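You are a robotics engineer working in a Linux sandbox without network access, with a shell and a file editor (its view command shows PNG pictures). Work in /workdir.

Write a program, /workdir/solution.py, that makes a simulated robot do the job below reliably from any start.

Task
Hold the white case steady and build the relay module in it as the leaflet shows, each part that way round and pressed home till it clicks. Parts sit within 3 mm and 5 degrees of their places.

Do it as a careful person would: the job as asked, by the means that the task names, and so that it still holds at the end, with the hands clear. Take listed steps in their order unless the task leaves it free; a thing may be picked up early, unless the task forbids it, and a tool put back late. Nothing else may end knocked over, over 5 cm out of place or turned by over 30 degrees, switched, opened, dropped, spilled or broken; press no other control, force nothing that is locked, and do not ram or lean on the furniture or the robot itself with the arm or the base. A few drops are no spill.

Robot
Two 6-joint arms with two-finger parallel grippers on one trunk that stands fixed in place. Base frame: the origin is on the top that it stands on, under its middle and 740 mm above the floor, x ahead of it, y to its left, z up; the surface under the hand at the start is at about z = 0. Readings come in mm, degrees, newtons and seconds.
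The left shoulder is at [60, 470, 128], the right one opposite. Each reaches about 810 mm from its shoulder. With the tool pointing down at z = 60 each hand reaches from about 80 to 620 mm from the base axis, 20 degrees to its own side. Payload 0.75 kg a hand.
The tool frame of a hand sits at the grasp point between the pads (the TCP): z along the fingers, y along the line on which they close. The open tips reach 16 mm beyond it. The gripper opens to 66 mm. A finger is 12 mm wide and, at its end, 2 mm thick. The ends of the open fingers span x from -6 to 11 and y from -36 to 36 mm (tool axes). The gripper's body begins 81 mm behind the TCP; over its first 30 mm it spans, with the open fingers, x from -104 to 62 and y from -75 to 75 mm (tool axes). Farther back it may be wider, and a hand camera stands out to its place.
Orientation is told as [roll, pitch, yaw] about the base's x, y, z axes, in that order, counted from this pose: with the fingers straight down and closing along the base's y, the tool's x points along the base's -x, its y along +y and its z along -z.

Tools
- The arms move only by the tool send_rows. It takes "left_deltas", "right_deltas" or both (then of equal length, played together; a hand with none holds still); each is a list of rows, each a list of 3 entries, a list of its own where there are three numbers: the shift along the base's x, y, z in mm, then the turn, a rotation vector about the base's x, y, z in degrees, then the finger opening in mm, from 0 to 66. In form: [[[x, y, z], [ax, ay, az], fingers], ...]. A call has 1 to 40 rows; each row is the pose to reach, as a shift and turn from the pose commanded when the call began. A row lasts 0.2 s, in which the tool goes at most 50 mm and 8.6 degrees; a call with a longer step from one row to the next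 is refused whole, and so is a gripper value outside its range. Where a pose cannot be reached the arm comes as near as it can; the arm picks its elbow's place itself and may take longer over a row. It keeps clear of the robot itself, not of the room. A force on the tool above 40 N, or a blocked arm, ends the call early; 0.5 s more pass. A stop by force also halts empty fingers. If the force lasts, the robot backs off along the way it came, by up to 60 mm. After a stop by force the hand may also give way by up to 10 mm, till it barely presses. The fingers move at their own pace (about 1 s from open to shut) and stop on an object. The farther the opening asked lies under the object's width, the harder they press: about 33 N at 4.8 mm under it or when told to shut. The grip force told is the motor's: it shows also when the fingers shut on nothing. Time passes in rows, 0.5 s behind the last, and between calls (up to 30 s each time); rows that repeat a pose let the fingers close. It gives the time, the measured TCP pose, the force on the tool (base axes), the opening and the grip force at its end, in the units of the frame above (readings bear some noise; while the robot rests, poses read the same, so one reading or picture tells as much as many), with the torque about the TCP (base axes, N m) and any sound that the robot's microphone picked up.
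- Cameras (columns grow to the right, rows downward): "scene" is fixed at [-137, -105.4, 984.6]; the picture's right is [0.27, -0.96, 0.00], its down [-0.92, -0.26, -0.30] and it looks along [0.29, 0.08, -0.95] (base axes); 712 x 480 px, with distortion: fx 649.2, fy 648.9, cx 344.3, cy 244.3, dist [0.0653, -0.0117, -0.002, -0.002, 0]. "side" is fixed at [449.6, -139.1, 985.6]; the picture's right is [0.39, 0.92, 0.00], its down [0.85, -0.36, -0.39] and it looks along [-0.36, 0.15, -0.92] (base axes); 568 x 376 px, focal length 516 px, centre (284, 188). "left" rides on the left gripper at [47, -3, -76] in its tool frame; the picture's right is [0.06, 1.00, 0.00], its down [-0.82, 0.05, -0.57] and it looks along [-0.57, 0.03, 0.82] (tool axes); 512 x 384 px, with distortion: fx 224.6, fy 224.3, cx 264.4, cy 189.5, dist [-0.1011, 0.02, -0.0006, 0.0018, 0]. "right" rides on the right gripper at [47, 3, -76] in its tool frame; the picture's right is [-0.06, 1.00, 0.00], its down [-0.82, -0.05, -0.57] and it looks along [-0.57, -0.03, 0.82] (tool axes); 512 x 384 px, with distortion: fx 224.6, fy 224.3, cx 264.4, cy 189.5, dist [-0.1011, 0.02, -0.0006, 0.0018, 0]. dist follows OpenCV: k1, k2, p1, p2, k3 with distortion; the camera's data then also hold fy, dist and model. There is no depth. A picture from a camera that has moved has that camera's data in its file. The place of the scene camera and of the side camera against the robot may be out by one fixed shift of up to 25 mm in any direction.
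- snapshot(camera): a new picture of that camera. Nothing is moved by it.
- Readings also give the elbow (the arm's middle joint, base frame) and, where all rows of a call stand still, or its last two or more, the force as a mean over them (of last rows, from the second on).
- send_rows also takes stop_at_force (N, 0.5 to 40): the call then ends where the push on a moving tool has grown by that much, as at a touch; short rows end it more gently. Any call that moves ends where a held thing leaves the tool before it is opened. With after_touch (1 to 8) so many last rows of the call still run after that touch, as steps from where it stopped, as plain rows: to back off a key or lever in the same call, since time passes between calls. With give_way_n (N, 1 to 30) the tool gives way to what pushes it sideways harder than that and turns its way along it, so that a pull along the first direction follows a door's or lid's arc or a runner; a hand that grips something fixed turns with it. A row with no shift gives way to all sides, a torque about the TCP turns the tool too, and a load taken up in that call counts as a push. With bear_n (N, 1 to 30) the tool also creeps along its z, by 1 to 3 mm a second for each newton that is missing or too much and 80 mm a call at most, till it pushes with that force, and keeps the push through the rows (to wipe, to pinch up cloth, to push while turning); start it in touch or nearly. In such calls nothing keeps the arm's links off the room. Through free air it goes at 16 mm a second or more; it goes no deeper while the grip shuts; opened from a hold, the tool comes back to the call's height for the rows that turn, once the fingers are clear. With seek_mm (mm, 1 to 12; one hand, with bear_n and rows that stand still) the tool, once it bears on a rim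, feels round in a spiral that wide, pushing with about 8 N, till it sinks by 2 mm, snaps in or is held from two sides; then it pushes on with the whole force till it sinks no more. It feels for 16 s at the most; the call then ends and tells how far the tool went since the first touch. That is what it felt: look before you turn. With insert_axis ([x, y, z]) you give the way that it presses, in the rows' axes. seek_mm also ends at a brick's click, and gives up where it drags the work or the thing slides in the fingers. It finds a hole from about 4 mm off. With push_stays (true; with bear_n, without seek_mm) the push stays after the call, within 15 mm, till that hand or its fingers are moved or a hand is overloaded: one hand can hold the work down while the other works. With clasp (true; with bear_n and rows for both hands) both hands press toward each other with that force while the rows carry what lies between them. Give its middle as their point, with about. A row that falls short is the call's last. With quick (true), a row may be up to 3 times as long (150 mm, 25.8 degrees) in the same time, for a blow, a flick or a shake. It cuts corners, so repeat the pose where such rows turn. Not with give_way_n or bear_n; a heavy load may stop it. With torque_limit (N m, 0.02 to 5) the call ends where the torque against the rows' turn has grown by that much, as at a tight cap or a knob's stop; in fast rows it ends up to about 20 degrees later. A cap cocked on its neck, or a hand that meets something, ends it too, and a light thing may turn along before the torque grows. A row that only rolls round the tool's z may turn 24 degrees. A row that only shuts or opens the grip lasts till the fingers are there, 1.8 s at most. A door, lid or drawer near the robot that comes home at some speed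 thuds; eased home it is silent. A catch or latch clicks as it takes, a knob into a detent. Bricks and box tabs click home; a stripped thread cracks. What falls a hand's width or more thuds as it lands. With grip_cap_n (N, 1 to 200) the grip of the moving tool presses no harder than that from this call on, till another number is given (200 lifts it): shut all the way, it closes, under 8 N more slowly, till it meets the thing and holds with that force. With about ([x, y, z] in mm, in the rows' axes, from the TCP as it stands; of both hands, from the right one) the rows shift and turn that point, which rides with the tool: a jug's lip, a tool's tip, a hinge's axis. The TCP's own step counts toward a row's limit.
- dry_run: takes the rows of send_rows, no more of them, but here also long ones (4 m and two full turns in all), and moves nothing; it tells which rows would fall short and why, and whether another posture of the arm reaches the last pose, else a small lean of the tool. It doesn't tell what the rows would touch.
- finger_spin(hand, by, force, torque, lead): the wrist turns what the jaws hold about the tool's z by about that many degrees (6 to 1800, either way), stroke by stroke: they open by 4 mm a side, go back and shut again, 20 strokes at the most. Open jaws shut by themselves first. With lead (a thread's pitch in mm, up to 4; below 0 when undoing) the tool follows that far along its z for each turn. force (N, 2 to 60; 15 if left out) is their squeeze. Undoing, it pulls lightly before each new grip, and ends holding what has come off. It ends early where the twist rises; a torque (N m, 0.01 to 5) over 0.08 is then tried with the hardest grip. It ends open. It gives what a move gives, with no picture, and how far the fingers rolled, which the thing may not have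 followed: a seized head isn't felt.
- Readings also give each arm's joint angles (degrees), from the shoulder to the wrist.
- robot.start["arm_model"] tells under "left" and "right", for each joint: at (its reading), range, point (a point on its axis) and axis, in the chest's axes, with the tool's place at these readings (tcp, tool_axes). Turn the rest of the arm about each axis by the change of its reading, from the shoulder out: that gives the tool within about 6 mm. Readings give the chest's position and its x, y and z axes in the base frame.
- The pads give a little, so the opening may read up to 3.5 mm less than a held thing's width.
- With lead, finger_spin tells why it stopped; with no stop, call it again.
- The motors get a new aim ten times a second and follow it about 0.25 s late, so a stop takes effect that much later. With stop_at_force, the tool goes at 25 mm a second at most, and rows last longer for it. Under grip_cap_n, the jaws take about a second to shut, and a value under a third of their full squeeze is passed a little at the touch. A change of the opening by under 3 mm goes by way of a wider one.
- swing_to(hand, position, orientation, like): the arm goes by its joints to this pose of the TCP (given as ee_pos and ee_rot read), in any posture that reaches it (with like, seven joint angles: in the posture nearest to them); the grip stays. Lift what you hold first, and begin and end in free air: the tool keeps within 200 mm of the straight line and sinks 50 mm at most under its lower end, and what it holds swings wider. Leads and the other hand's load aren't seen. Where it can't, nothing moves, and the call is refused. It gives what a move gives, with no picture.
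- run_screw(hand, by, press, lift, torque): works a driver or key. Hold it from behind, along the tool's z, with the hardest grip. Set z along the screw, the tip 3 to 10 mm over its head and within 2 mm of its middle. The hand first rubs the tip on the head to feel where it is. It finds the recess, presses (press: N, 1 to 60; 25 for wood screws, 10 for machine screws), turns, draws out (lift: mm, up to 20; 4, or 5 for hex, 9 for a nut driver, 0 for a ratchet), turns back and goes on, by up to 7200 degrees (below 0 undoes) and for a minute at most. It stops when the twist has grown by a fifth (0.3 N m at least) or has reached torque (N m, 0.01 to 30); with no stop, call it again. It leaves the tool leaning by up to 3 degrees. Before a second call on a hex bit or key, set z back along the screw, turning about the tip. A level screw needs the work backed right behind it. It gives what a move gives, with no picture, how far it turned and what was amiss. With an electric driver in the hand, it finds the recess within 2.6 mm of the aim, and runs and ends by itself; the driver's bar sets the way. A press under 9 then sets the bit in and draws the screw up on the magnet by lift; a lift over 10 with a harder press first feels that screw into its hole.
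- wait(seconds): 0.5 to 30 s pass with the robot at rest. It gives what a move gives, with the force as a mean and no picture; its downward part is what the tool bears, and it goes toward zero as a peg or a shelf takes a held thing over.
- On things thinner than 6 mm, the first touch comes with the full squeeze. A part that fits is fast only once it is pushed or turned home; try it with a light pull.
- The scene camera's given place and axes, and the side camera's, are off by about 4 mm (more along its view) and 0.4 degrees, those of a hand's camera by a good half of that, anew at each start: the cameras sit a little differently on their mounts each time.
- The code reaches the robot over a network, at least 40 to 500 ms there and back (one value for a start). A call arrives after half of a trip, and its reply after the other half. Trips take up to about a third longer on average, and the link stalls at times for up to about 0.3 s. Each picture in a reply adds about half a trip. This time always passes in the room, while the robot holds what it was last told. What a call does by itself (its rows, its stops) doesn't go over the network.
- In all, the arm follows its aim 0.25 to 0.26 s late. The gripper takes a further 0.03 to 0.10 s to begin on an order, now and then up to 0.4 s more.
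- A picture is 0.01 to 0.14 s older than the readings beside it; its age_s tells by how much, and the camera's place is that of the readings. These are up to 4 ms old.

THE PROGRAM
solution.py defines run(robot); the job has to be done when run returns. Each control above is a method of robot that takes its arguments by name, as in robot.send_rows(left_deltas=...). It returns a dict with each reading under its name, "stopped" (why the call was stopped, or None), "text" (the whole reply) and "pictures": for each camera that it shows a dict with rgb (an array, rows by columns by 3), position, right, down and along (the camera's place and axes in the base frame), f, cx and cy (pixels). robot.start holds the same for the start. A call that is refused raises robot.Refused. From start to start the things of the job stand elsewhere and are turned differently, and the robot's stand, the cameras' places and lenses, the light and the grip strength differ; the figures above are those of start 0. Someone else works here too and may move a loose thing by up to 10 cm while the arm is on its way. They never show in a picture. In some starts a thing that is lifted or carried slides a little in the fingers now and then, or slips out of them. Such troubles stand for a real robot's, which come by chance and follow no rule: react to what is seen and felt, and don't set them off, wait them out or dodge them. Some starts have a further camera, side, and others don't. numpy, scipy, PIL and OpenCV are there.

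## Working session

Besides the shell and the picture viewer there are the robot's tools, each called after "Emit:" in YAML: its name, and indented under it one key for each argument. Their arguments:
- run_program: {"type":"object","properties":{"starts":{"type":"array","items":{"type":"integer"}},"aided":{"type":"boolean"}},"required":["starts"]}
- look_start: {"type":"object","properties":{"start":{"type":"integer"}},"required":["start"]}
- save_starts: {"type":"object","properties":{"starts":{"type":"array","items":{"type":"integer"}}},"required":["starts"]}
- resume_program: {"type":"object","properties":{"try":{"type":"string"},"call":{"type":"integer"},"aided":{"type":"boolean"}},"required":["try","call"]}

Start 0 reads:
t: 0.0
left_ee_pos: [353.5, 28.8, 207.7]
left_ee_rot: [0.7, 0.5, -0.1]
left_contact_force: [0.4, -1.0, -0.6]
left_wrist_torque: [-0.02, -0.03, -0.01]
left_opening: 66.0
left_finger_force: 0.1
left_joint angles: [56.4, 44.3, 0.0, 25.0, 0.1, 111.6, 56.3]
left_elbow: [200.1, 259.9, 301.0]
right_ee_pos: [424.9, -329.5, 231.6]
right_ee_rot: [-0.3, 0.6, 0.0]
right_contact_force: [0.3, 0.6, 0.1]
right_wrist_torque: [0.03, 0.01, 0.01]
right_opening: 66.0
right_finger_force: 0.0
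right_joint angles: [21.1, 6.7, 0.0, 81.0, 0.0, 93.1, 21.0]
right_elbow: [148.0, -436.0, 419.0]
chest position: [0.2, 0.0, 128.2]
chest axes: [[1.0, -0.0002, 0.0], [0.0002, 1.0, 0.0], [0.0, 0.0, 1.0]]
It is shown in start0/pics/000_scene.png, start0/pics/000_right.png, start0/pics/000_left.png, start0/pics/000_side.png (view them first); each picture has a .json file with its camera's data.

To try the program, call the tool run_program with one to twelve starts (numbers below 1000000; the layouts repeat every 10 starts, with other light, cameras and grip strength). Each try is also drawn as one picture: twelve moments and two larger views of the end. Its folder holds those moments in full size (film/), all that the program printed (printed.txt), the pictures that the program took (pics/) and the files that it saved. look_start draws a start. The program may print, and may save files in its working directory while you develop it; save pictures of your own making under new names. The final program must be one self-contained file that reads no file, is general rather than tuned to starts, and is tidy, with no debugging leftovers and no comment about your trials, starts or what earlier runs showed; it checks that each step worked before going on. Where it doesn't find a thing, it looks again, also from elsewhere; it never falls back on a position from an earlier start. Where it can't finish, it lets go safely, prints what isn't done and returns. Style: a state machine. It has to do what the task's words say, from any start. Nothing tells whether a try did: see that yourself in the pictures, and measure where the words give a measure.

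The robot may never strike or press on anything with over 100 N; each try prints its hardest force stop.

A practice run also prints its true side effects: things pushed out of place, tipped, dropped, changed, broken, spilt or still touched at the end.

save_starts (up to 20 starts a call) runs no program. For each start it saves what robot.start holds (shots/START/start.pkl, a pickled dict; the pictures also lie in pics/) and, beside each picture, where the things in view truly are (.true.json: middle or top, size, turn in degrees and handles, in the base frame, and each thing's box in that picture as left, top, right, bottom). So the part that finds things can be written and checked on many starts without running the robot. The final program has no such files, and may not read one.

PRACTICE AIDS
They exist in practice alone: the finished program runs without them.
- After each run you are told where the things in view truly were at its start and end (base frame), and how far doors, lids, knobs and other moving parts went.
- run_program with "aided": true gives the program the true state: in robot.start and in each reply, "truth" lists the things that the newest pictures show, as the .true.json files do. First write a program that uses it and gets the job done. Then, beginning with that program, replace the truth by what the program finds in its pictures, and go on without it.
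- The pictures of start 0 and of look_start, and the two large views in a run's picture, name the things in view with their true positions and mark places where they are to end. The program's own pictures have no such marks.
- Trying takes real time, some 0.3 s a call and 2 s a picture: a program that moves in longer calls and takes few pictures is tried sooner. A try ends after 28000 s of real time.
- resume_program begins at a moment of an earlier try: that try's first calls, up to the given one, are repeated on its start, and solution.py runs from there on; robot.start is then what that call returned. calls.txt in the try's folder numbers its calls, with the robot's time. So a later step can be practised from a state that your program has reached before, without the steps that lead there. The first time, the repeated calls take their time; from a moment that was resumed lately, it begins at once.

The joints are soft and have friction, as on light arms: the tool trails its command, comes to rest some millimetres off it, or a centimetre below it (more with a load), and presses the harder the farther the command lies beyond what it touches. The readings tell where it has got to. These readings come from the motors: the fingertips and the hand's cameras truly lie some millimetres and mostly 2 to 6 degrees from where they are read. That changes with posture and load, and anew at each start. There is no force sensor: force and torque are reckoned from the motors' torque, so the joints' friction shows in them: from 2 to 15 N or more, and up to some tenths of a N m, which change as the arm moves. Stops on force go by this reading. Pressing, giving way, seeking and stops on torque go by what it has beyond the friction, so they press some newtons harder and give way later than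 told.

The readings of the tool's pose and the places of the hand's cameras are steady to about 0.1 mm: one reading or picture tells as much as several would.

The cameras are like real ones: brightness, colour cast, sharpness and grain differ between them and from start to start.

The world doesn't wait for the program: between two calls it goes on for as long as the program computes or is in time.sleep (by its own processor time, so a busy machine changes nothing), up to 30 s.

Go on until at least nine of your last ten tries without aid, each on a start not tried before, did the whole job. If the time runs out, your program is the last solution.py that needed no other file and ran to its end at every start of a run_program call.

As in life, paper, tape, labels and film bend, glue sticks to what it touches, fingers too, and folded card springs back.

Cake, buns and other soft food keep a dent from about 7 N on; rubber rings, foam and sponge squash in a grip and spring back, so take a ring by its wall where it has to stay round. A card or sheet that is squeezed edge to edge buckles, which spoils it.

```bash
cd /workdir; ls -laR . | head -60; cat start0/pics/*.json; nproc; free -g; python3 -V; pip list 2>/dev/null
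```

```text
.:
total 16
drwxr-xr-x  4 agent agent 4096 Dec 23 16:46 .
drwxr-xr-x 22 root  root  4096 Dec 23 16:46 ..
drwxr-xr-x  2 agent agent 4096 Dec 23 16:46 pics
drwxr-xr-x  3 agent agent 4096 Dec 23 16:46 start0

./pics:
total 8
drwxr-xr-x 2 agent agent 4096 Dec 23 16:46 .
drwxr-xr-x 4 agent agent 4096 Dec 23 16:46 ..

./start0:
total 12
drwxr-xr-x 3 agent agent 4096 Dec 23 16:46 .
drwxr-xr-x 4 agent agent 4096 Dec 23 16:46 ..
drwxr-xr-x 2 agent agent 4096 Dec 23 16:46 pics

./start0/pics:
total 1284
drwxr-xr-x 2 agent agent   4096 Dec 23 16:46 .
drwxr-xr-x 3 agent agent   4096 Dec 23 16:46 ..
-rw-r--r-- 1 agent agent    271 Jan  1  1970 000_left.json
-rw-r--r-- 1 agent agent 258546 Jan  1  1970 000_left.png
-rw-r--r-- 1 agent agent    273 Jan  1  1970 000_right.json
-rw-r--r-- 1 agent agent 192528 Jan  1  1970 000_right.png
-rw-r--r-- 1 agent agent    275 Jan  1  1970 000_scene.json
-rw-r--r-- 1 agent agent 531003 Jan  1  1970 000_scene.png
-rw-r--r-- 1 agent agent    195 Jan  1  1970 000_side.json
-rw-r--r-- 1 agent agent 296913 Jan  1  1970 000_side.png
{"position": [306.8, 25.2, 283.2], "right": [-0.0581, 0.9982, 0.0119], "down": [0.8213, 0.0411, 0.5689], "along": [0.5675, 0.0428, -0.8223], "f": 224.6, "cx": 264.4, "cy": 189.5, "fy": 224.3, "dist": [-0.1011, 0.02, -0.0006, 0.0018, 0], "model": "radial", "age_s": 0.037}{"position": [378.9, -325.5, 308.1], "right": [0.0598, 0.9982, -0.0063], "down": [0.8228, -0.0458, 0.5666], "along": [0.5653, -0.039, -0.824], "f": 224.6, "cx": 264.4, "cy": 189.5, "fy": 224.3, "dist": [-0.1011, 0.02, -0.0006, 0.0018, 0], "model": "radial", "age_s": 0.027}{"position": [-137.0, -105.4, 984.6], "right": [0.2706, -0.9627, 0.0], "down": [-0.9189, -0.2583, -0.2983], "along": [0.2872, 0.0807, -0.9545], "f": 649.2, "cx": 344.3, "cy": 244.3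, "fy": 648.9, "dist": [0.0653, -0.0117, -0.002, -0.002, 0], "model": "radial", "age_s": 0.097}{"position": [449.6, -139.1, 985.6], "right": [0.3921, 0.9199, 0.0], "down": [0.8452, -0.3603, -0.3948], "along": [-0.3632, 0.1548, -0.9188], "f": 516.5, "cx": 284.0, "cy": 188.0, "age_s": 0.063}2
               total        used        free      shared  buff/cache   available
Mem:               3           0           3           0           0           3
Swap:              0           0           0
Python 3.13.15
```

View /workdir/start0/pics/000_scene.png

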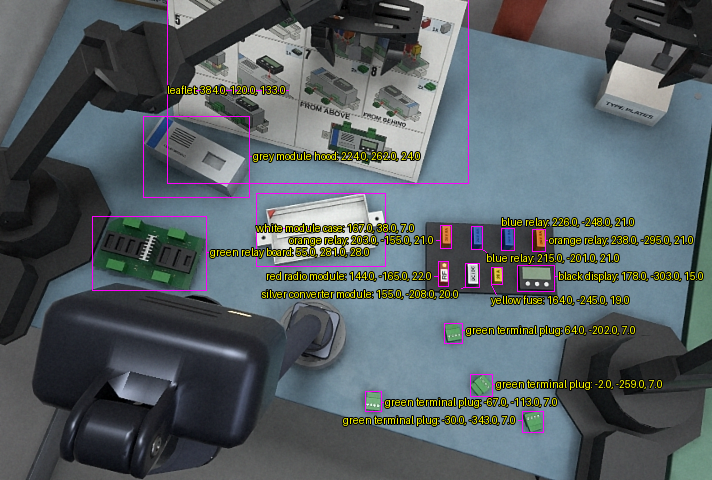

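View /workdir/start0/pics/000_right.png

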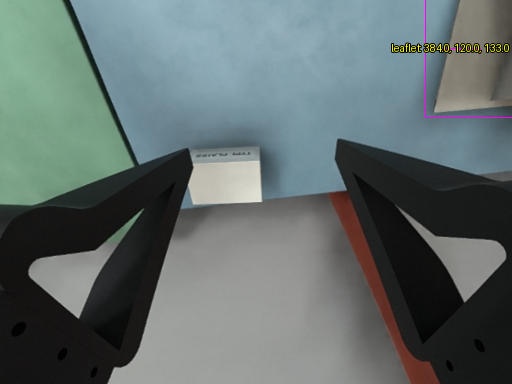

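View /workdir/start0/pics/000_left.png

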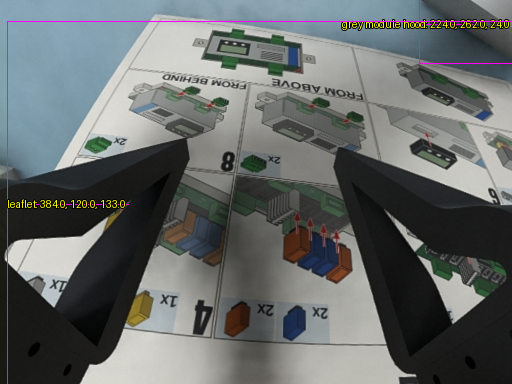

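View /workdir/start0/pics/000_side.png

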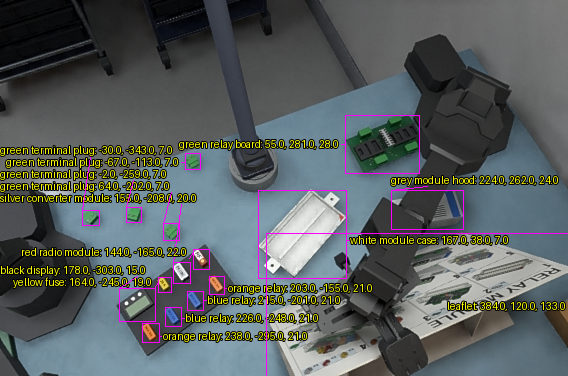

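Emit:
save_starts:
  starts: [0,1,2,3,4,5,6,7,8,9,10,11,12,13,14,15,16,17,18,19]

```text
shots/0: start.pkl, pics/000_scene.true.json, pics/000_right.true.json, pics/000_left.true.json, pics/000_side.true.json
shots/1: start.pkl, pics/000_scene.true.json, pics/000_right.true.json, pics/000_left.true.json, pics/000_side.true.json
shots/2: start.pkl, pics/000_scene.true.json, pics/000_right.true.json, pics/000_left.true.json, pics/000_side.true.json
shots/3: start.pkl, pics/000_scene.true.json, pics/000_right.true.json, pics/000_left.true.json, pics/000_side.true.json
shots/4: start.pkl, pics/000_scene.true.json, pics/000_right.true.json, pics/000_left.true.json, pics/000_side.true.json
shots/5: start.pkl, pics/000_scene.true.json, pics/000_right.true.json, pics/000_left.true.json, pics/000_side.true.json
shots/6: start.pkl, pics/000_scene.true.json, pics/000_right.true.json, pics/000_left.true.json, pics/000_side.true.json
shots/7: start.pkl, pics/000_scene.true.json, pics/000_right.true.json, pics/000_left.true.json, pics/000_side.true.json
shots/8: start.pkl, pics/000_scene.true.json, pics/000_right.true.json, pics/000_left.true.json, pics/000_side.true.json
shots/9: start.pkl, pics/000_scene.true.json, pics/000_right.true.json, pics/000_left.true.json, pics/000_side.true.json
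shots/10: start.pkl, pics/000_scene.true.json, pics/000_right.true.json, pics/000_left.true.json, pics/000_side.true.json
shots/11: start.pkl, pics/000_scene.true.json, pics/000_right.true.json, pics/000_left.true.json, pics/000_side.true.json
shots/12: start.pkl, pics/000_scene.true.json, pics/000_right.true.json, pics/000_left.true.json, pics/000_side.true.json
shots/13: start.pkl, pics/000_scene.true.json, pics/000_right.true.json, pics/000_left.true.json, pics/000_side.true.json
shots/14: start.pkl, pics/000_scene.true.json, pics/000_right.true.json, pics/000_left.true.json, pics/000_side.true.json
shots/15: start.pkl, pics/000_scene.true.json, pics/000_right.true.json, pics/000_left.true.json, pics/000_side.true.json
shots/16: start.pkl, pics/000_scene.true.json, pics/000_right.true.json, pics/000_left.true.json, pics/000_side.true.json
shots/17: start.pkl, pics/000_scene.true.json, pics/000_right.true.json, pics/000_left.true.json, pics/000_side.true.json
shots/18: start.pkl, pics/000_scene.true.json, pics/000_right.true.json, pics/000_left.true.json, pics/000_side.true.json
shots/19: start.pkl, pics/000_scene.true.json, pics/000_right.true.json, pics/000_left.true.json, pics/000_side.true.json
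```

```bash
cd /workdir; ls -la shots/0 shots/0/pics; cat shots/0/pics/000_scene.true.json; echo; python3 -c "
import pickle
d=pickle.load(open('shots/0/start.pkl','rb'))
for k,v in d.items():
    if k=='pictures':
        for c,p in v.items(): print(c,{a:(b if a!='rgb' else b.shape) for a,b in p.items()})
    else: print(k,repr(v))
"; python3 -c "
import numpy,scipy,cv2,PIL;print(numpy.__version__,scipy.__version__,cv2.__version__,PIL.__version__)"; python3 -c "import matplotlib"; python3 -c "import sklearn"; python3 -c "import torch"; which gcc g++
```

```text
shots/0:
total 2800
drwxr-xr-x  3 agent agent    4096 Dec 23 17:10 .
drwxr-xr-x 22 agent agent    4096 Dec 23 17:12 ..
drwxr-xr-x  2 agent agent    4096 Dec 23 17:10 pics
-rw-r--r--  1 agent agent 2850961 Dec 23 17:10 start.pkl

shots/0/pics:
total 1288
drwxr-xr-x 2 agent agent   4096 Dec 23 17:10 .
drwxr-xr-x 3 agent agent   4096 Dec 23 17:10 ..
-rw-r--r-- 1 agent agent    271 Jan  1  1970 000_left.json
-rw-r--r-- 1 agent agent 262114 Jan  1  1970 000_left.png
-rw-r--r-- 1 agent agent   2353 Jan  1  1970 000_left.true.json
-rw-r--r-- 1 agent agent    273 Jan  1  1970 000_right.json
-rw-r--r-- 1 agent agent 204790 Jan  1  1970 000_right.png
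-rw-r--r-- 1 agent agent   2328 Jan  1  1970 000_right.true.json
-rw-r--r-- 1 agent agent    275 Jan  1  1970 000_scene.json
-rw-r--r-- 1 agent agent 526100 Jan  1  1970 000_scene.png
-rw-r--r-- 1 agent agent   2761 Jan  1  1970 000_scene.true.json
-rw-r--r-- 1 agent agent    195 Jan  1  1970 000_side.json
-rw-r--r-- 1 agent agent 281032 Jan  1  1970 000_side.png
-rw-r--r-- 1 agent agent   2761 Jan  1  1970 000_side.true.json
{"time_s": 0.0, "things": [{"name": "white module case", "centre": [167.0, 38.0, 7.0], "size": [204.0, 92.0, 14.0], "yaw": -64.0, "tilt": 0, "foot_top_z": [0.0, 14.0], "box": [256, 193, 385, 266]}, {"name": "green relay board", "centre": [55.0, 281.0, 28.0], "size": [153.0, 85.0, 32.0], "yaw": -89.0, "tilt": 0, "foot_top_z": [12.0, 44.0], "box": [92, 216, 206, 290]}, {"name": "orange relay", "centre": [203.0, -155.0, 21.0], "size": [13.0, 29.0, 32.0], "yaw": -76.0, "tilt": 0, "foot_top_z": [5.0, 37.0], "box": [440, 225, 451, 248]}, {"name": "blue relay", "centre": [226.0, -248.0, 21.0], "size": [13.0, 29.0, 32.0], "yaw": -76.0, "tilt": 0, "foot_top_z": [5.0, 37.0], "box": [501, 228, 514, 250]}, {"name": "blue relay", "centre": [215.0, -201.0, 21.0], "size": [13.0, 29.0, 32.0], "yaw": -76.0, "tilt": 0, "foot_top_z": [5.0, 37.0], "box": [471, 226, 482, 249]}, {"name": "orange relay", "centre": [238.0, -295.0, 21.0], "size": [13.0, 29.0, 32.0], "yaw": -76.0, "tilt": 0, "foot_top_z": [5.0, 37.0], "box": [532, 229, 545, 251]}, {"name": "silver converter module", "centre": [155.0, -208.0, 20.0], "size": [16.0, 32.0, 29.0], "yaw": -76.0, "tilt": 0, "foot_top_z": [5.0, 34.0], "box": [465, 263, 479, 287]}, {"name": "red radio module", "centre": [144.0, -165.0, 22.0], "size": [13.0, 32.0, 34.0], "yaw": -76.0, "tilt": 0, "foot_top_z": [5.0, 39.0], "box": [438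, 261, 448, 286]}, {"name": "yellow fuse", "centre": [164.0, -245.0, 19.0], "size": [12.0, 22.0, 28.0], "yaw": -76.0, "tilt": 0, "foot_top_z": [5.0, 33.0], "box": [491, 267, 502, 284]}, {"name": "grey module hood", "centre": [224.0, 262.0, 24.0], "size": [153.0, 56.0, 48.0], "yaw": -103.0, "tilt": 0, "foot_top_z": [0.0, 48.0], "box": [143, 116, 249, 197]}, {"name": "black display", "centre": [178.0, -303.0, 15.0], "size": [52.0, 38.0, 20.0], "yaw": -76.0, "tilt": 0, "foot_top_z": [5.0, 25.0], "box": [517, 265, 554, 291]}, {"name": "green terminal plug", "centre": [-67.0, -113.0, 7.0], "size": [22.0, 13.0, 26.0], "yaw": -80.0, "tilt": 90, "foot_top_z": [0.0, 13.0], "box": [365, 391, 381, 411]}, {"name": "green terminal plug", "centre": [64.0, -202.0, 7.0], "size": [22.0, 13.0, 26.0], "yaw": -64.0, "tilt": 90, "foot_top_z": [0.0, 13.0], "box": [444, 323, 462, 343]}, {"name": "green terminal plug", "centre": [-2.0, -259.0, 7.0], "size": [22.0, 13.0, 26.0], "yaw": 53.0, "tilt": 90, "foot_top_z": [0.0, 13.0], "box": [470, 374, 492, 396]}, {"name": "green terminal plug", "centre": [-30.0, -343.0, 7.0], "size": [22.0, 13.0, 26.0], "yaw": 121.0, "tilt": 90, "foot_top_z": [0.0, 13.0], "box": [522, 411, 543, 432]}, {"name": "leaflet", "centre": [384.0, 120.0, 133.0], "size": [420.0, 193.0, 265.0], "yaw": -90.0, "tilt": 0, "foot_top_z": [0.0, 265.0], "box": [167, -6, 468, 183]}]}
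stopped None
text 't: 0.0\nleft_ee_pos: [353.5, 28.8, 207.7]\nleft_ee_rot: [0.7, 0.5, -0.1]\nleft_contact_force: [0.4, -1.0, -0.6]\nleft_wrist_torque: [-0.02, -0.03, -0.01]\nleft_opening: 66.0\nleft_finger_force: 0.1\nleft_joint angles: [56.4, 44.3, 0.0, 25.0, 0.1, 111.6, 56.3]\nleft_elbow: [200.1, 259.9, 301.0]\nright_ee_pos: [424.9, -329.5, 231.6]\nright_ee_rot: [-0.3, 0.6, 0.0]\nright_contact_force: [0.3, 0.6, 0.1]\nright_wrist_torque: [0.03, 0.01, 0.01]\nright_opening: 66.0\nright_finger_force: 0.0\nright_joint angles: [21.1, 6.7, 0.0, 81.0, 0.0, 93.1, 21.0]\nright_elbow: [148.0, -436.0, 419.0]\nchest position: [0.2, 0.0, 128.2]\nchest axes: [[1.0, -0.0002, 0.0], [0.0002, 1.0, 0.0], [0.0, 0.0, 1.0]]'
t 0.0
left_ee_pos [353.5, 28.8, 207.7]
left_ee_rot [0.7, 0.5, -0.1]
left_contact_force [0.4, -1.0, -0.6]
left_wrist_torque [-0.02, -0.03, -0.01]
left_opening 66.0
left_finger_force 0.1
left_joint angles [56.4, 44.3, 0.0, 25.0, 0.1, 111.6, 56.3]
left_elbow [200.1, 259.9, 301.0]
right_ee_pos [424.9, -329.5, 231.6]
right_ee_rot [-0.3, 0.6, 0.0]
right_contact_force [0.3, 0.6, 0.1]
right_wrist_torque [0.03, 0.01, 0.01]
right_opening 66.0
right_finger_force 0.0
right_joint angles [21.1, 6.7, 0.0, 81.0, 0.0, 93.1, 21.0]
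right_elbow [148.0, -436.0, 419.0]
chest position [0.2, 0.0, 128.2]
chest axes [[1.0, -0.0002, 0.0], [0.0002, 1.0, 0.0], [0.0, 0.0, 1.0]]
scene {'position': array([-137. , -105.4,  984.6]), 'right': array([ 0.2706, -0.9627,  0.    ]), 'down': array([-0.9189, -0.2583, -0.2983]), 'along': array([ 0.2872,  0.0807, -0.9545]), 'f': 649.2, 'cx': 344.3, 'cy': 244.3, 'fy': 648.9, 'dist': array([ 0.0653, -0.0117, -0.002 , -0.002 ,  0.    ]), 'model': 'radial', 'age_s': 0.097, 'rgb': (480, 712, 3)}
right {'position': array([ 378.9, -325.5,  308.1]), 'right': array([ 0.0598,  0.9982, -0.0063]), 'down': array([ 0.8228, -0.0458,  0.5666]), 'along': array([ 0.5653, -0.039 , -0.824 ]), 'f': 224.6, 'cx': 264.4, 'cy': 189.5, 'fy': 224.3, 'dist': array([-0.1011,  0.02  , -0.0006,  0.0018,  0.    ]), 'model': 'radial', 'age_s': 0.027, 'rgb': (384, 512, 3)}
left {'position': array([306.8,  25.2, 283.2]), 'right': array([-0.0581,  0.9982,  0.0119]), 'down': array([0.8213, 0.0411, 0.5689]), 'along': array([ 0.5675,  0.0428, -0.8223]), 'f': 224.6, 'cx': 264.4, 'cy': 189.5, 'fy': 224.3, 'dist': array([-0.1011,  0.02  , -0.0006,  0.0018,  0.    ]), 'model': 'radial', 'age_s': 0.037, 'rgb': (384, 512, 3)}
side {'position': array([ 449.6, -139.1,  985.6]), 'right': array([0.3921, 0.9199, 0.    ]), 'down': array([ 0.8452, -0.3603, -0.3948]), 'along': array([-0.3632,  0.1548, -0.9188]), 'f': 516.5, 'cx': 284.0, 'cy': 188.0, 'age_s': 0.063, 'rgb': (376, 568, 3)}
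arm_model {'left': {'at': [56.36, 44.3, 0.0, 24.97, 0.07, 111.62, 56.26], 'range': [[-175.0, 175.0], [-104.0, 70.0], [0.0, 0.0], [2.0, 178.0], [-175.0, 175.0], [-105.0, 126.0], [-175.0, 175.0]], 'point': [[60.0, 470.0, -48.0], [60.0, 470.0, 0.0], [60.0, 470.0, 0.0], [199.7, 260.1, 173.1], [303.3, 104.3, 243.9], [355.1, 26.5, 279.3], [354.1, 27.8, 174.6]], 'axis': [[0.0, 0.0, -1.0], [0.8326, 0.5539, 0.0], [0.0, 0.0, 0.0], [0.8326, 0.5539, 0.0], [-0.5181, 0.7787, -0.3539], [0.8328, 0.5536, -0.0012], [0.0096, -0.0123, 0.9999]], 'slides': [False, False, False, False, False, False, False], 'tcp': [353.3, 28.9, 79.6], 'tool_axes': [[-1.0, 0.0014, 0.0088], [0.0015, 0.9999, 0.0123], [-0.0088, 0.0123, -0.9999]]}, 'right': {'at': [21.07, 6.65, 0.0, 81.01, -0.03, 93.09, 20.98], 'range': [[-175.0, 175.0], [-104.0, 70.0], [0.0, 0.0], [2.0, 178.0], [-175.0, 175.0], [-105.0, 126.0], [-175.0, 175.0]], 'point': [[60.0, -470.0, -48.0], [60.0, -470.0, 0.0], [60.0, -470.0, 0.0], [147.6, -436.2, 291.1], [334.1, -364.4, 299.3], [427.3, -328.5, 303.3], [426.1, -329.0, 198.6]], 'axis': [[0.0, 0.0, 1.0], [-0.3595, 0.9331, 0.0], [0.0, 0.0, 0.0], [-0.3595, 0.9331, 0.0], [0.9324, 0.3592, 0.0407], [-0.3595, 0.9331, -0.0005], [-0.0121, -0.0051, -0.9999]], 'slides': [False, False, False, False, False, False, False], 'tcp': [425.0, -329.5, 103.6], 'tool_axes': [[-0.9999, -0.0008, 0.0113], [-0.0009, 1.0, -0.0051], [-0.0113, -0.0051, -0.9999]]}}
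2.3.5 1.16.1 4.12.0 12.3.0Traceback (most recent call last):
  File "<string>", line 1, in <module>
    import matplotlib
ModuleNotFoundError: No module named 'matplotlib'
Traceback (most recent call last):
  File "<string>", line 1, in <module>
    import sklearn
ModuleNotFoundError: No module named 'sklearn'
Traceback (most recent call last):
  File "<string>", line 1, in <module>
    import torch
ModuleNotFoundError: No module named 'torch'
which: no gcc in (/usr/local/sbin:/usr/local/bin:/usr/sbin:/usr/bin:/sbin:/bin)
which: no g++ in (/usr/local/sbin:/usr/local/bin:/usr/sbin:/usr/bin:/sbin:/bin)
```

```bash
cd /workdir; mkdir -p dev v; cat > dev/mont.py <<'E'
import sys,cv2,numpy as np
def mont(ims,cols,sc=1.0,labels=None):
    ims=[cv2.resize(i,None,fx=sc,fy=sc,interpolation=cv2.INTER_CUBIC if sc>1 else cv2.INTER_AREA) if sc!=1 else i.copy() for i in ims]
    h=max(i.shape[0] for i in ims);w=max(i.shape[1] for i in ims)
    rows=(len(ims)+cols-1)//cols
    o=np.zeros((rows*h,cols*w,3),np.uint8)
    for k,i in enumerate(ims):
        if i.ndim==2:i=cv2.cvtColor(i,cv2.COLOR_GRAY2BGR)
        if labels: cv2.putText(i,str(labels[k]),(4,16),0,0.55,(0,255,255),1,cv2.LINE_AA)
        o[k//cols*h:k//cols*h+i.shape[0],k%cols*w:k%cols*w+i.shape[1]]=i
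    return o
if __name__=='__main__':
    out,cols,sc=sys.argv[1],int(sys.argv[2]),float(sys.argv[3])
    fs=sys.argv[4:]
    cv2.imwrite(out,mont([cv2.imread(f) for f in fs],cols,sc,[f.replace('pics/','')[-24:-4] for f in fs]))
E
python3 dev/mont.py v/a.png 2 1 shots/{0,1,2,3,4,5}/pics/000_scene.png;python3 dev/mont.py v/b.png 2 1 shots/{6,7,8,9,10,11}/pics/000_scene.png
python3 - <<'E'
import json,pickle
for s in range(20):
    d=pickle.load(open(f'shots/{s}/start.pkl','rb'))
    print(s,d['left_ee_pos'],d['right_ee_pos'],d['chest position'],[(c,p['rgb'].shape[:2],p['f'],p['position'].tolist()) for c,p in d['pictures'].items() if c in('scene','side')],d['pictures']['left']['f'],d['pictures']['left']['rgb'].shape)
for s in range(11):
    t=json.load(open(f'shots/{s}/pics/000_scene.true.json'))['things']
    print(s,'; '.join(f"{x['name'].split()[0][:3]}{x['name'].split()[-1][:4]} {x['centre'][0]:.0f},{x['centre'][1]:.0f} {x['yaw']:.0f}" for x in t))
E
```

```text
0 [353.5, 28.8, 207.7] [424.9, -329.5, 231.6] [0.2, 0.0, 128.2] [('scene', (480, 712), 649.2, [-137.0, -105.4, 984.6]), ('side', (376, 568), 516.5, [449.6, -139.1, 985.6])] 224.6 (384, 512, 3)
1 [290.2, 8.6, 207.3] [354.8, -408.2, 235.5] [0.1, 0.1, 128.0] [('scene', (480, 712), 649.2, [-153.2, -249.3, 981.3]), ('side', (376, 568), 516.5, [428.6, -1123.5, 628.7])] 224.6 (384, 512, 3)
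2 [289.6, 15.9, 207.4] [330.2, -307.1, 248.6] [0.0, 0.2, 127.8] [('scene', (480, 712), 642.2, [-400.8, -507.9, 588.6]), ('side', (376, 568), 516.5, [241.5, -804.2, 512.1])] 224.6 (384, 512, 3)
3 [348.9, 62.7, 207.4] [332.1, -254.0, 257.5] [-0.1, -0.1, 128.0] [('scene', (480, 712), 594.5, [-133.3, 91.7, 952.6]), ('side', (376, 568), 516.5, [572.1, -697.1, 423.2])] 224.6 (384, 512, 3)
4 [289.9, 9.9, 207.5] [388.5, -274.6, 210.0] [-0.1, -0.0, 128.2] [('scene', (480, 712), 640.8, [-106.8, 11.0, 979.5]), ('side', (376, 568), 476.6, [-482.3, -466.7, 435.1])] 224.6 (384, 512, 3)
5 [290.4, 8.9, 207.2] [312.5, -278.9, 313.6] [-0.0, 0.1, 127.9] [('scene', (480, 712), 649.2, [-105.0, -66.3, 965.3]), ('side', (376, 568), 505.7, [401.3, -699.6, 443.7])] 224.6 (384, 512, 3)
6 [289.6, 15.2, 208.0] [272.6, -226.4, 324.0] [0.1, -0.0, 128.0] [('scene', (480, 712), 649.2, [-108.8, -5.4, 970.9]), ('side', (376, 568), 470.1, [-493.2, -451.5, 467.0])] 224.6 (384, 512, 3)
7 [338.8, 102.6, 208.4] [361.9, -209.5, 209.6] [-0.0, -0.0, 128.0] [('scene', (480, 712), 606.2, [-28.8, -19.2, 970.8]), ('side', (376, 568), 496.4, [-326.7, -608.1, 331.1])] 224.6 (384, 512, 3)
8 [289.9, 11.2, 207.6] [322.5, -337.6, 257.0] [0.0, 0.0, 128.0] [('scene', (480, 712), 635.9, [-520.4, 453.7, 416.8]), ('side', (376, 568), 503.1, [-84.0, -195.8, 963.3])] 224.6 (384, 512, 3)
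9 [344.3, 84.5, 208.0] [310.5, -280.7, 340.2] [0.0, 0.1, 128.1] [('scene', (480, 712), 596.2, [4.2, 12.3, 993.2]), ('side', (376, 568), 516.5, [601.4, -654.4, 420.7])] 224.6 (384, 512, 3)
10 [352.1, 39.6, 208.0] [308.8, -282.5, 275.5] [0.0, 0.1, 128.1] [('scene', (480, 712), 649.2, [-120.0, -30.2, 991.4]), ('side', (376, 568), 473.9, [355.5, -755.6, 495.0])] 224.6 (384, 512, 3)
11 [290.0, 4.9, 207.0] [353.7, -380.0, 316.4] [-0.1, 0.1, 128.0] [('scene', (480, 712), 607.8, [-87.4, -167.0, 1021.0]), ('side', (376, 568), 516.5, [-407.0, -689.0, 404.7])] 224.6 (384, 512, 3)
12 [350.1, 55.4, 207.2] [303.7, -288.3, 321.1] [0.2, -0.0, 127.9] [('scene', (480, 712), 624.0, [-96.0, -8.4, 1004.0]), ('side', (376, 568), 516.5, [-513.1, -516.9, 303.8])] 224.6 (384, 512, 3)
13 [352.5, 39.1, 207.5] [349.1, -230.1, 209.9] [-0.0, -0.0, 127.9] [('scene', (480, 712), 649.2, [-127.2, 60.7, 958.3]), ('side', (376, 568), 516.5, [552.8, -734.1, 327.0])] 224.6 (384, 512, 3)
14 [353.5, 27.4, 207.2] [433.4, -330.5, 209.6] [-0.1, 0.1, 128.0] [('scene', (480, 712), 620.7, [-14.2, 28.3, 1028.3]), ('side', (376, 568), 483.9, [-479.3, -514.6, 380.9])] 224.6 (384, 512, 3)
15 [395.7, 470.6, 203.9] [280.2, -311.2, 308.7] [-0.0, -0.1, 128.0] [('scene', (480, 712), 587.4, [-130.6, 100.1, 1031.7]), ('side', (376, 568), 516.5, [441.8, -735.1, 437.8])] 224.6 (384, 512, 3)
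16 [352.1, 40.1, 207.3] [321.1, -268.7, 299.0] [0.2, 0.2, 128.1] [('scene', (480, 712), 649.2, [-76.1, -32.8, 979.4]), ('side', (376, 568), 482.2, [-371.5, -624.7, 359.4])] 224.6 (384, 512, 3)
17 [344.6, 82.3, 208.1] [359.9, -212.8, 210.4] [0.2, 0.1, 128.0] [('scene', (480, 712), 606.4, [-115.0, 129.0, 942.2]), ('side', (376, 568), 480.6, [-399.4, -505.1, 445.0])] 224.6 (384, 512, 3)
18 [352.1, 41.5, 208.1] [310.9, -353.3, 245.0] [-0.0, 0.0, 127.9] [('scene', (480, 712), 408.8, [52.4, 60.3, 1027.5]), ('side', (376, 568), 452.0, [-283.2, -644.7, 488.3])] 224.6 (384, 512, 3)
19 [352.8, 37.1, 207.3] [353.7, -222.6, 209.8] [-0.2, 0.1, 128.0] [('scene', (480, 712), 635.0, [-116.4, 48.1, 958.7]), ('side', (376, 568), 495.1, [334.5, -794.2, 298.8])] 224.6 (384, 512, 3)
0 whicase 167,38 -64; greboar 55,281 -89; orarela 203,-155 -76; blurela 226,-248 -76; blurela 215,-201 -76; orarela 238,-295 -76; silmodu 155,-208 -76; redmodu 144,-165 -76; yelfuse 164,-245 -76; grehood 224,262 -103; bladisp 178,-303 -76; greplug -67,-113 -80; greplug 64,-202 -64; greplug -2,-259 53; greplug -30,-343 121; lealeaf 384,120 -90
1 whicase 111,19 -93; greboar 9,252 -63; orarela 268,-165 -114; blurela 230,-253 -114; blurela 249,-209 -114; orarela 210,-297 -114; silmodu 197,-178 -114; redmodu 215,-138 -114; yelfuse 182,-213 -114; grehood 244,174 -58; bladisp 158,-268 -114; greplug 90,-140 -64; greplug 62,-232 -96; greplug -9,-142 118; greplug 65,-286 66; lealeaf 455,-50 -87
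2 whicase 181,22 -56; greboar 48,278 -118; orarela 315,-244 -125; blurela 261,-323 -125; blurela 288,-283 -125; orarela 233,-362 -125; silmodu 243,-243 -125; redmodu 268,-206 -125; yelfuse 222,-274 -125; grehood 224,274 -69; bladisp 187,-323 -125; greplug 102,-156 -121; greplug 33,-155 -121; greplug 66,-216 101; greplug 56,-278 55; lealeaf 465,107 -106
3 whicase 194,22 -101; greboar 45,249 -95; orarela 246,-148 -68; blurela 282,-238 -68; blurela 264,-193 -68; orarela 300,-282 -68; silmodu 205,-208 -68; redmodu 189,-167 -68; yelfuse 220,-243 -68; grehood 197,290 -122; bladisp 242,-299 -68; greplug 96,-48 -71; greplug 64,-191 -108; greplug 26,-252 74; greplug 122,-367 80; lealeaf 491,94 -93
4 whicase 156,26 -56; greboar -6,260 -69; orarela 210,-179 -79; blurela 228,-273 -79; blurela 219,-226 -79; orarela 237,-320 -79; silmodu 158,-230 -79; redmodu 150,-186 -79; yelfuse 165,-267 -79; grehood 216,321 -109; bladisp 177,-326 -79; greplug -14,-90 -114; greplug 20,-154 -116; greplug -40,-235 71; greplug 8,-229 117; lealeaf 420,60 -97
5 whicase 142,18 -109; greboar 17,268 -78; orarela 209,-173 -99; blurela 195,-268 -99; blurela 202,-220 -99; orarela 187,-315 -99; silmodu 144,-203 -99; redmodu 151,-160 -99; yelfuse 138,-241 -99; grehood 150,275 -103; bladisp 129,-300 -99; greplug -26,-162 -80; greplug 17,-161 -89; greplug -23,-214 75; greplug 25,-211 109; lealeaf 388,60 -82
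6 whicase 187,30 -67; greboar -15,231 -110; orarela 266,-163 -88; blurela 269,-259 -88; blurela 267,-211 -88; orarela 270,-307 -88; silmodu 207,-205 -88; redmodu 206,-161 -88; yelfuse 208,-243 -88; grehood 196,259 -121; bladisp 210,-303 -88; greplug 89,-126 -95; greplug 42,-226 -57; greplug 7,-300 81; greplug -43,-245 82; lealeaf 445,-12 -97
7 whicase 186,52 -104; greboar 55,269 -105; orarela 228,-158 -93; blurela 223,-254 -93; blurela 225,-206 -93; orarela 220,-302 -93; silmodu 166,-195 -93; redmodu 168,-151 -93; yelfuse 164,-233 -93; grehood 215,304 -112; bladisp 161,-293 -93; greplug 73,-49 -82; greplug 55,-133 -63; greplug 72,-283 78; greplug 69,-201 122; lealeaf 431,11 -105
8 whicase 174,-5 -90; greboar 61,297 -71; orarela 262,-177 -87; blurela 268,-272 -87; blurela 265,-224 -87; orarela 271,-320 -87; silmodu 204,-220 -87; redmodu 202,-176 -87; yelfuse 207,-258 -87; grehood 193,270 -103; bladisp 210,-318 -87; greplug -9,-127 -65; greplug 79,-178 -126; greplug 18,-224 79; greplug 4,-292 78; lealeaf 486,7 -79
9 whicase 162,31 -122; greboar 50,249 -98; orarela 267,-208 -99; blurela 251,-302 -99; blurela 259,-255 -99; orarela 244,-350 -99; silmodu 201,-237 -99; redmodu 208,-194 -99; yelfuse 195,-275 -99; grehood 276,300 -79; bladisp 185,-334 -99; greplug 93,-120 -98; greplug 153,-136 -73; greplug 123,-206 103; greplug 90,-254 70; lealeaf 511,85 -87
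10 whicase 167,38 -64; greboar 55,281 -89; orarela 203,-155 -76; blurela 226,-248 -76; blurela 215,-201 -76; orarela 238,-295 -76; silmodu 155,-208 -76; redmodu 144,-165 -76; yelfuse 164,-245 -76; grehood 224,262 -103; bladisp 178,-303 -76; greplug -67,-113 -80; greplug 64,-202 -64; greplug -2,-259 53; greplug -30,-343 121; lealeaf 384,120 -90
```

View /workdir/v/a.png

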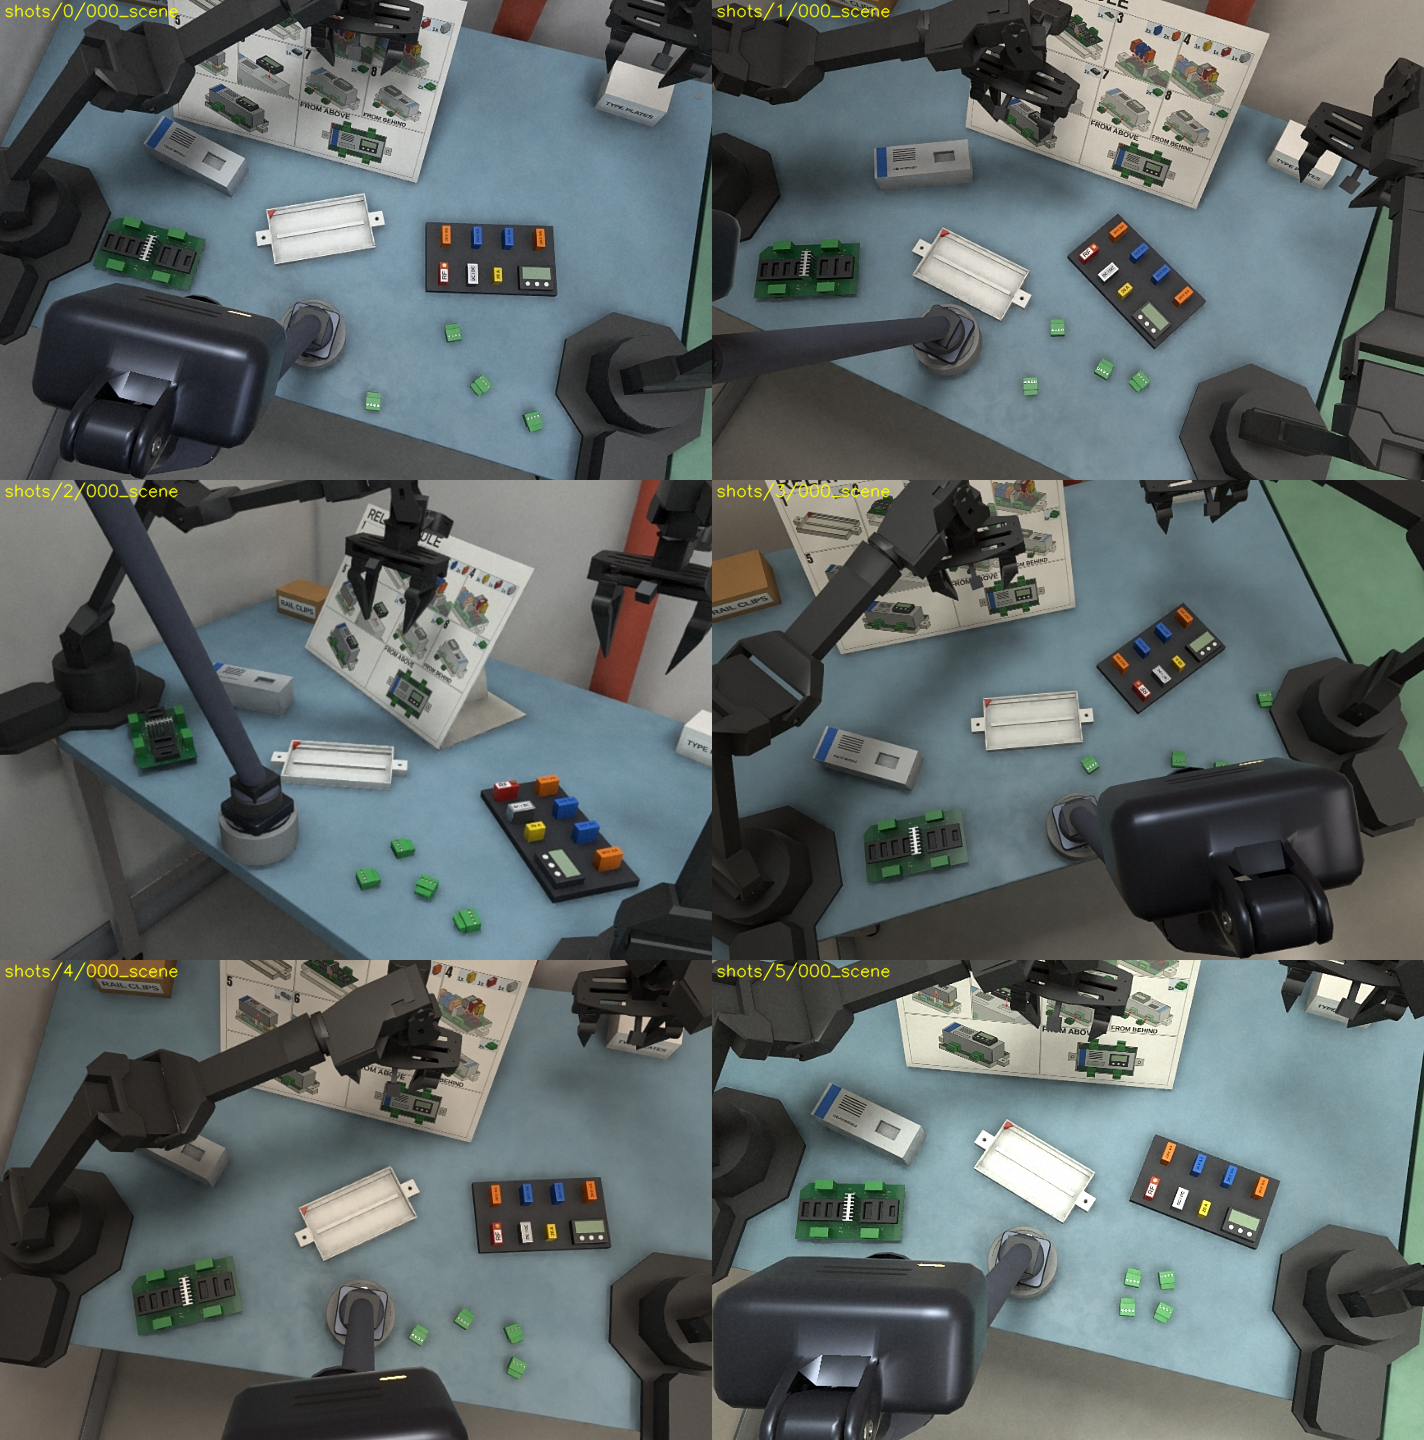

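View /workdir/v/b.png

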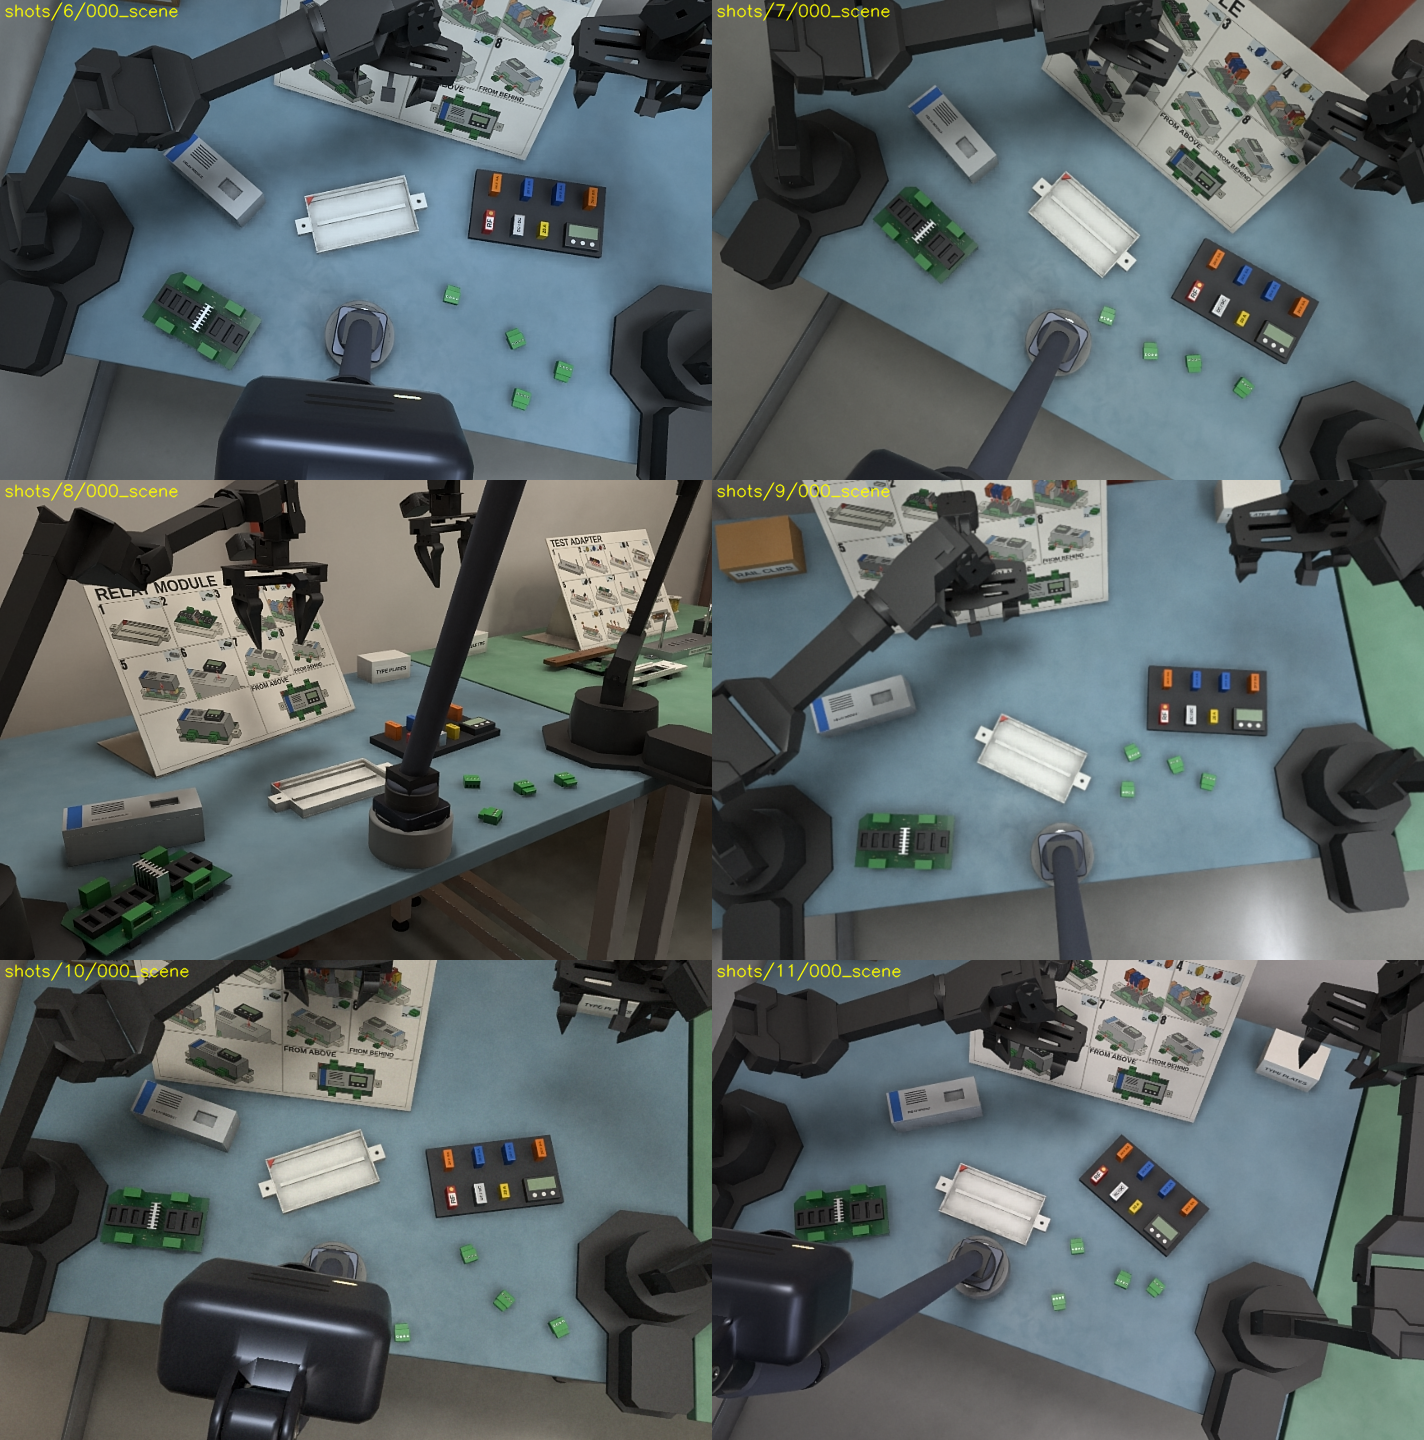

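Emit:
look_start:
  start: 8

```text
t: 0.0
left_ee_pos: [289.9, 11.2, 207.6]
left_ee_rot: [0.7, 0.4, -0.1]
left_contact_force: [-0.2, -1.5, -0.6]
left_wrist_torque: [0.01, 0.01, -0.02]
left_opening: 65.9
left_finger_force: 0.1
left_joint angles: [63.4, 36.1, 0.0, 40.0, 0.1, 104.7, 63.2]
left_elbow: [161.1, 268.9, 335.1]
right_ee_pos: [322.5, -337.6, 257.0]
right_ee_rot: [-0.2, 0.4, 0.0]
right_contact_force: [-0.1, -0.1, 0.1]
right_wrist_torque: [-0.05, 0.02, -0.02]
right_opening: 65.9
right_finger_force: 0.0
right_joint angles: [26.8, -11.8, 0.0, 97.5, 0.0, 94.9, 26.7]
right_elbow: [57.1, -470.9, 434.0]
chest position: [0.0, 0.0, 128.0]
chest axes: [[1.0, -0.0002, 0.0], [0.0002, 1.0, 0.0], [0.0, 0.0, 1.0]]
pictures: runs/002_start8/pics/000_scene.png, runs/002_start8/pics/000_right.png, runs/002_start8/pics/000_left.png, runs/002_start8/pics/000_side.png
```

```bash
cd /workdir; python3 dev/mont.py v/a.png 3 1 shots/{1,2,3,4,7,8}/pics/000_left.png shots/{1,2,8}/pics/000_right.png;python3 dev/mont.py v/b.png 3 1 shots/{1,2,3,4,6,7,9,11,12}/pics/000_side.png
```

```text
(no output)
```

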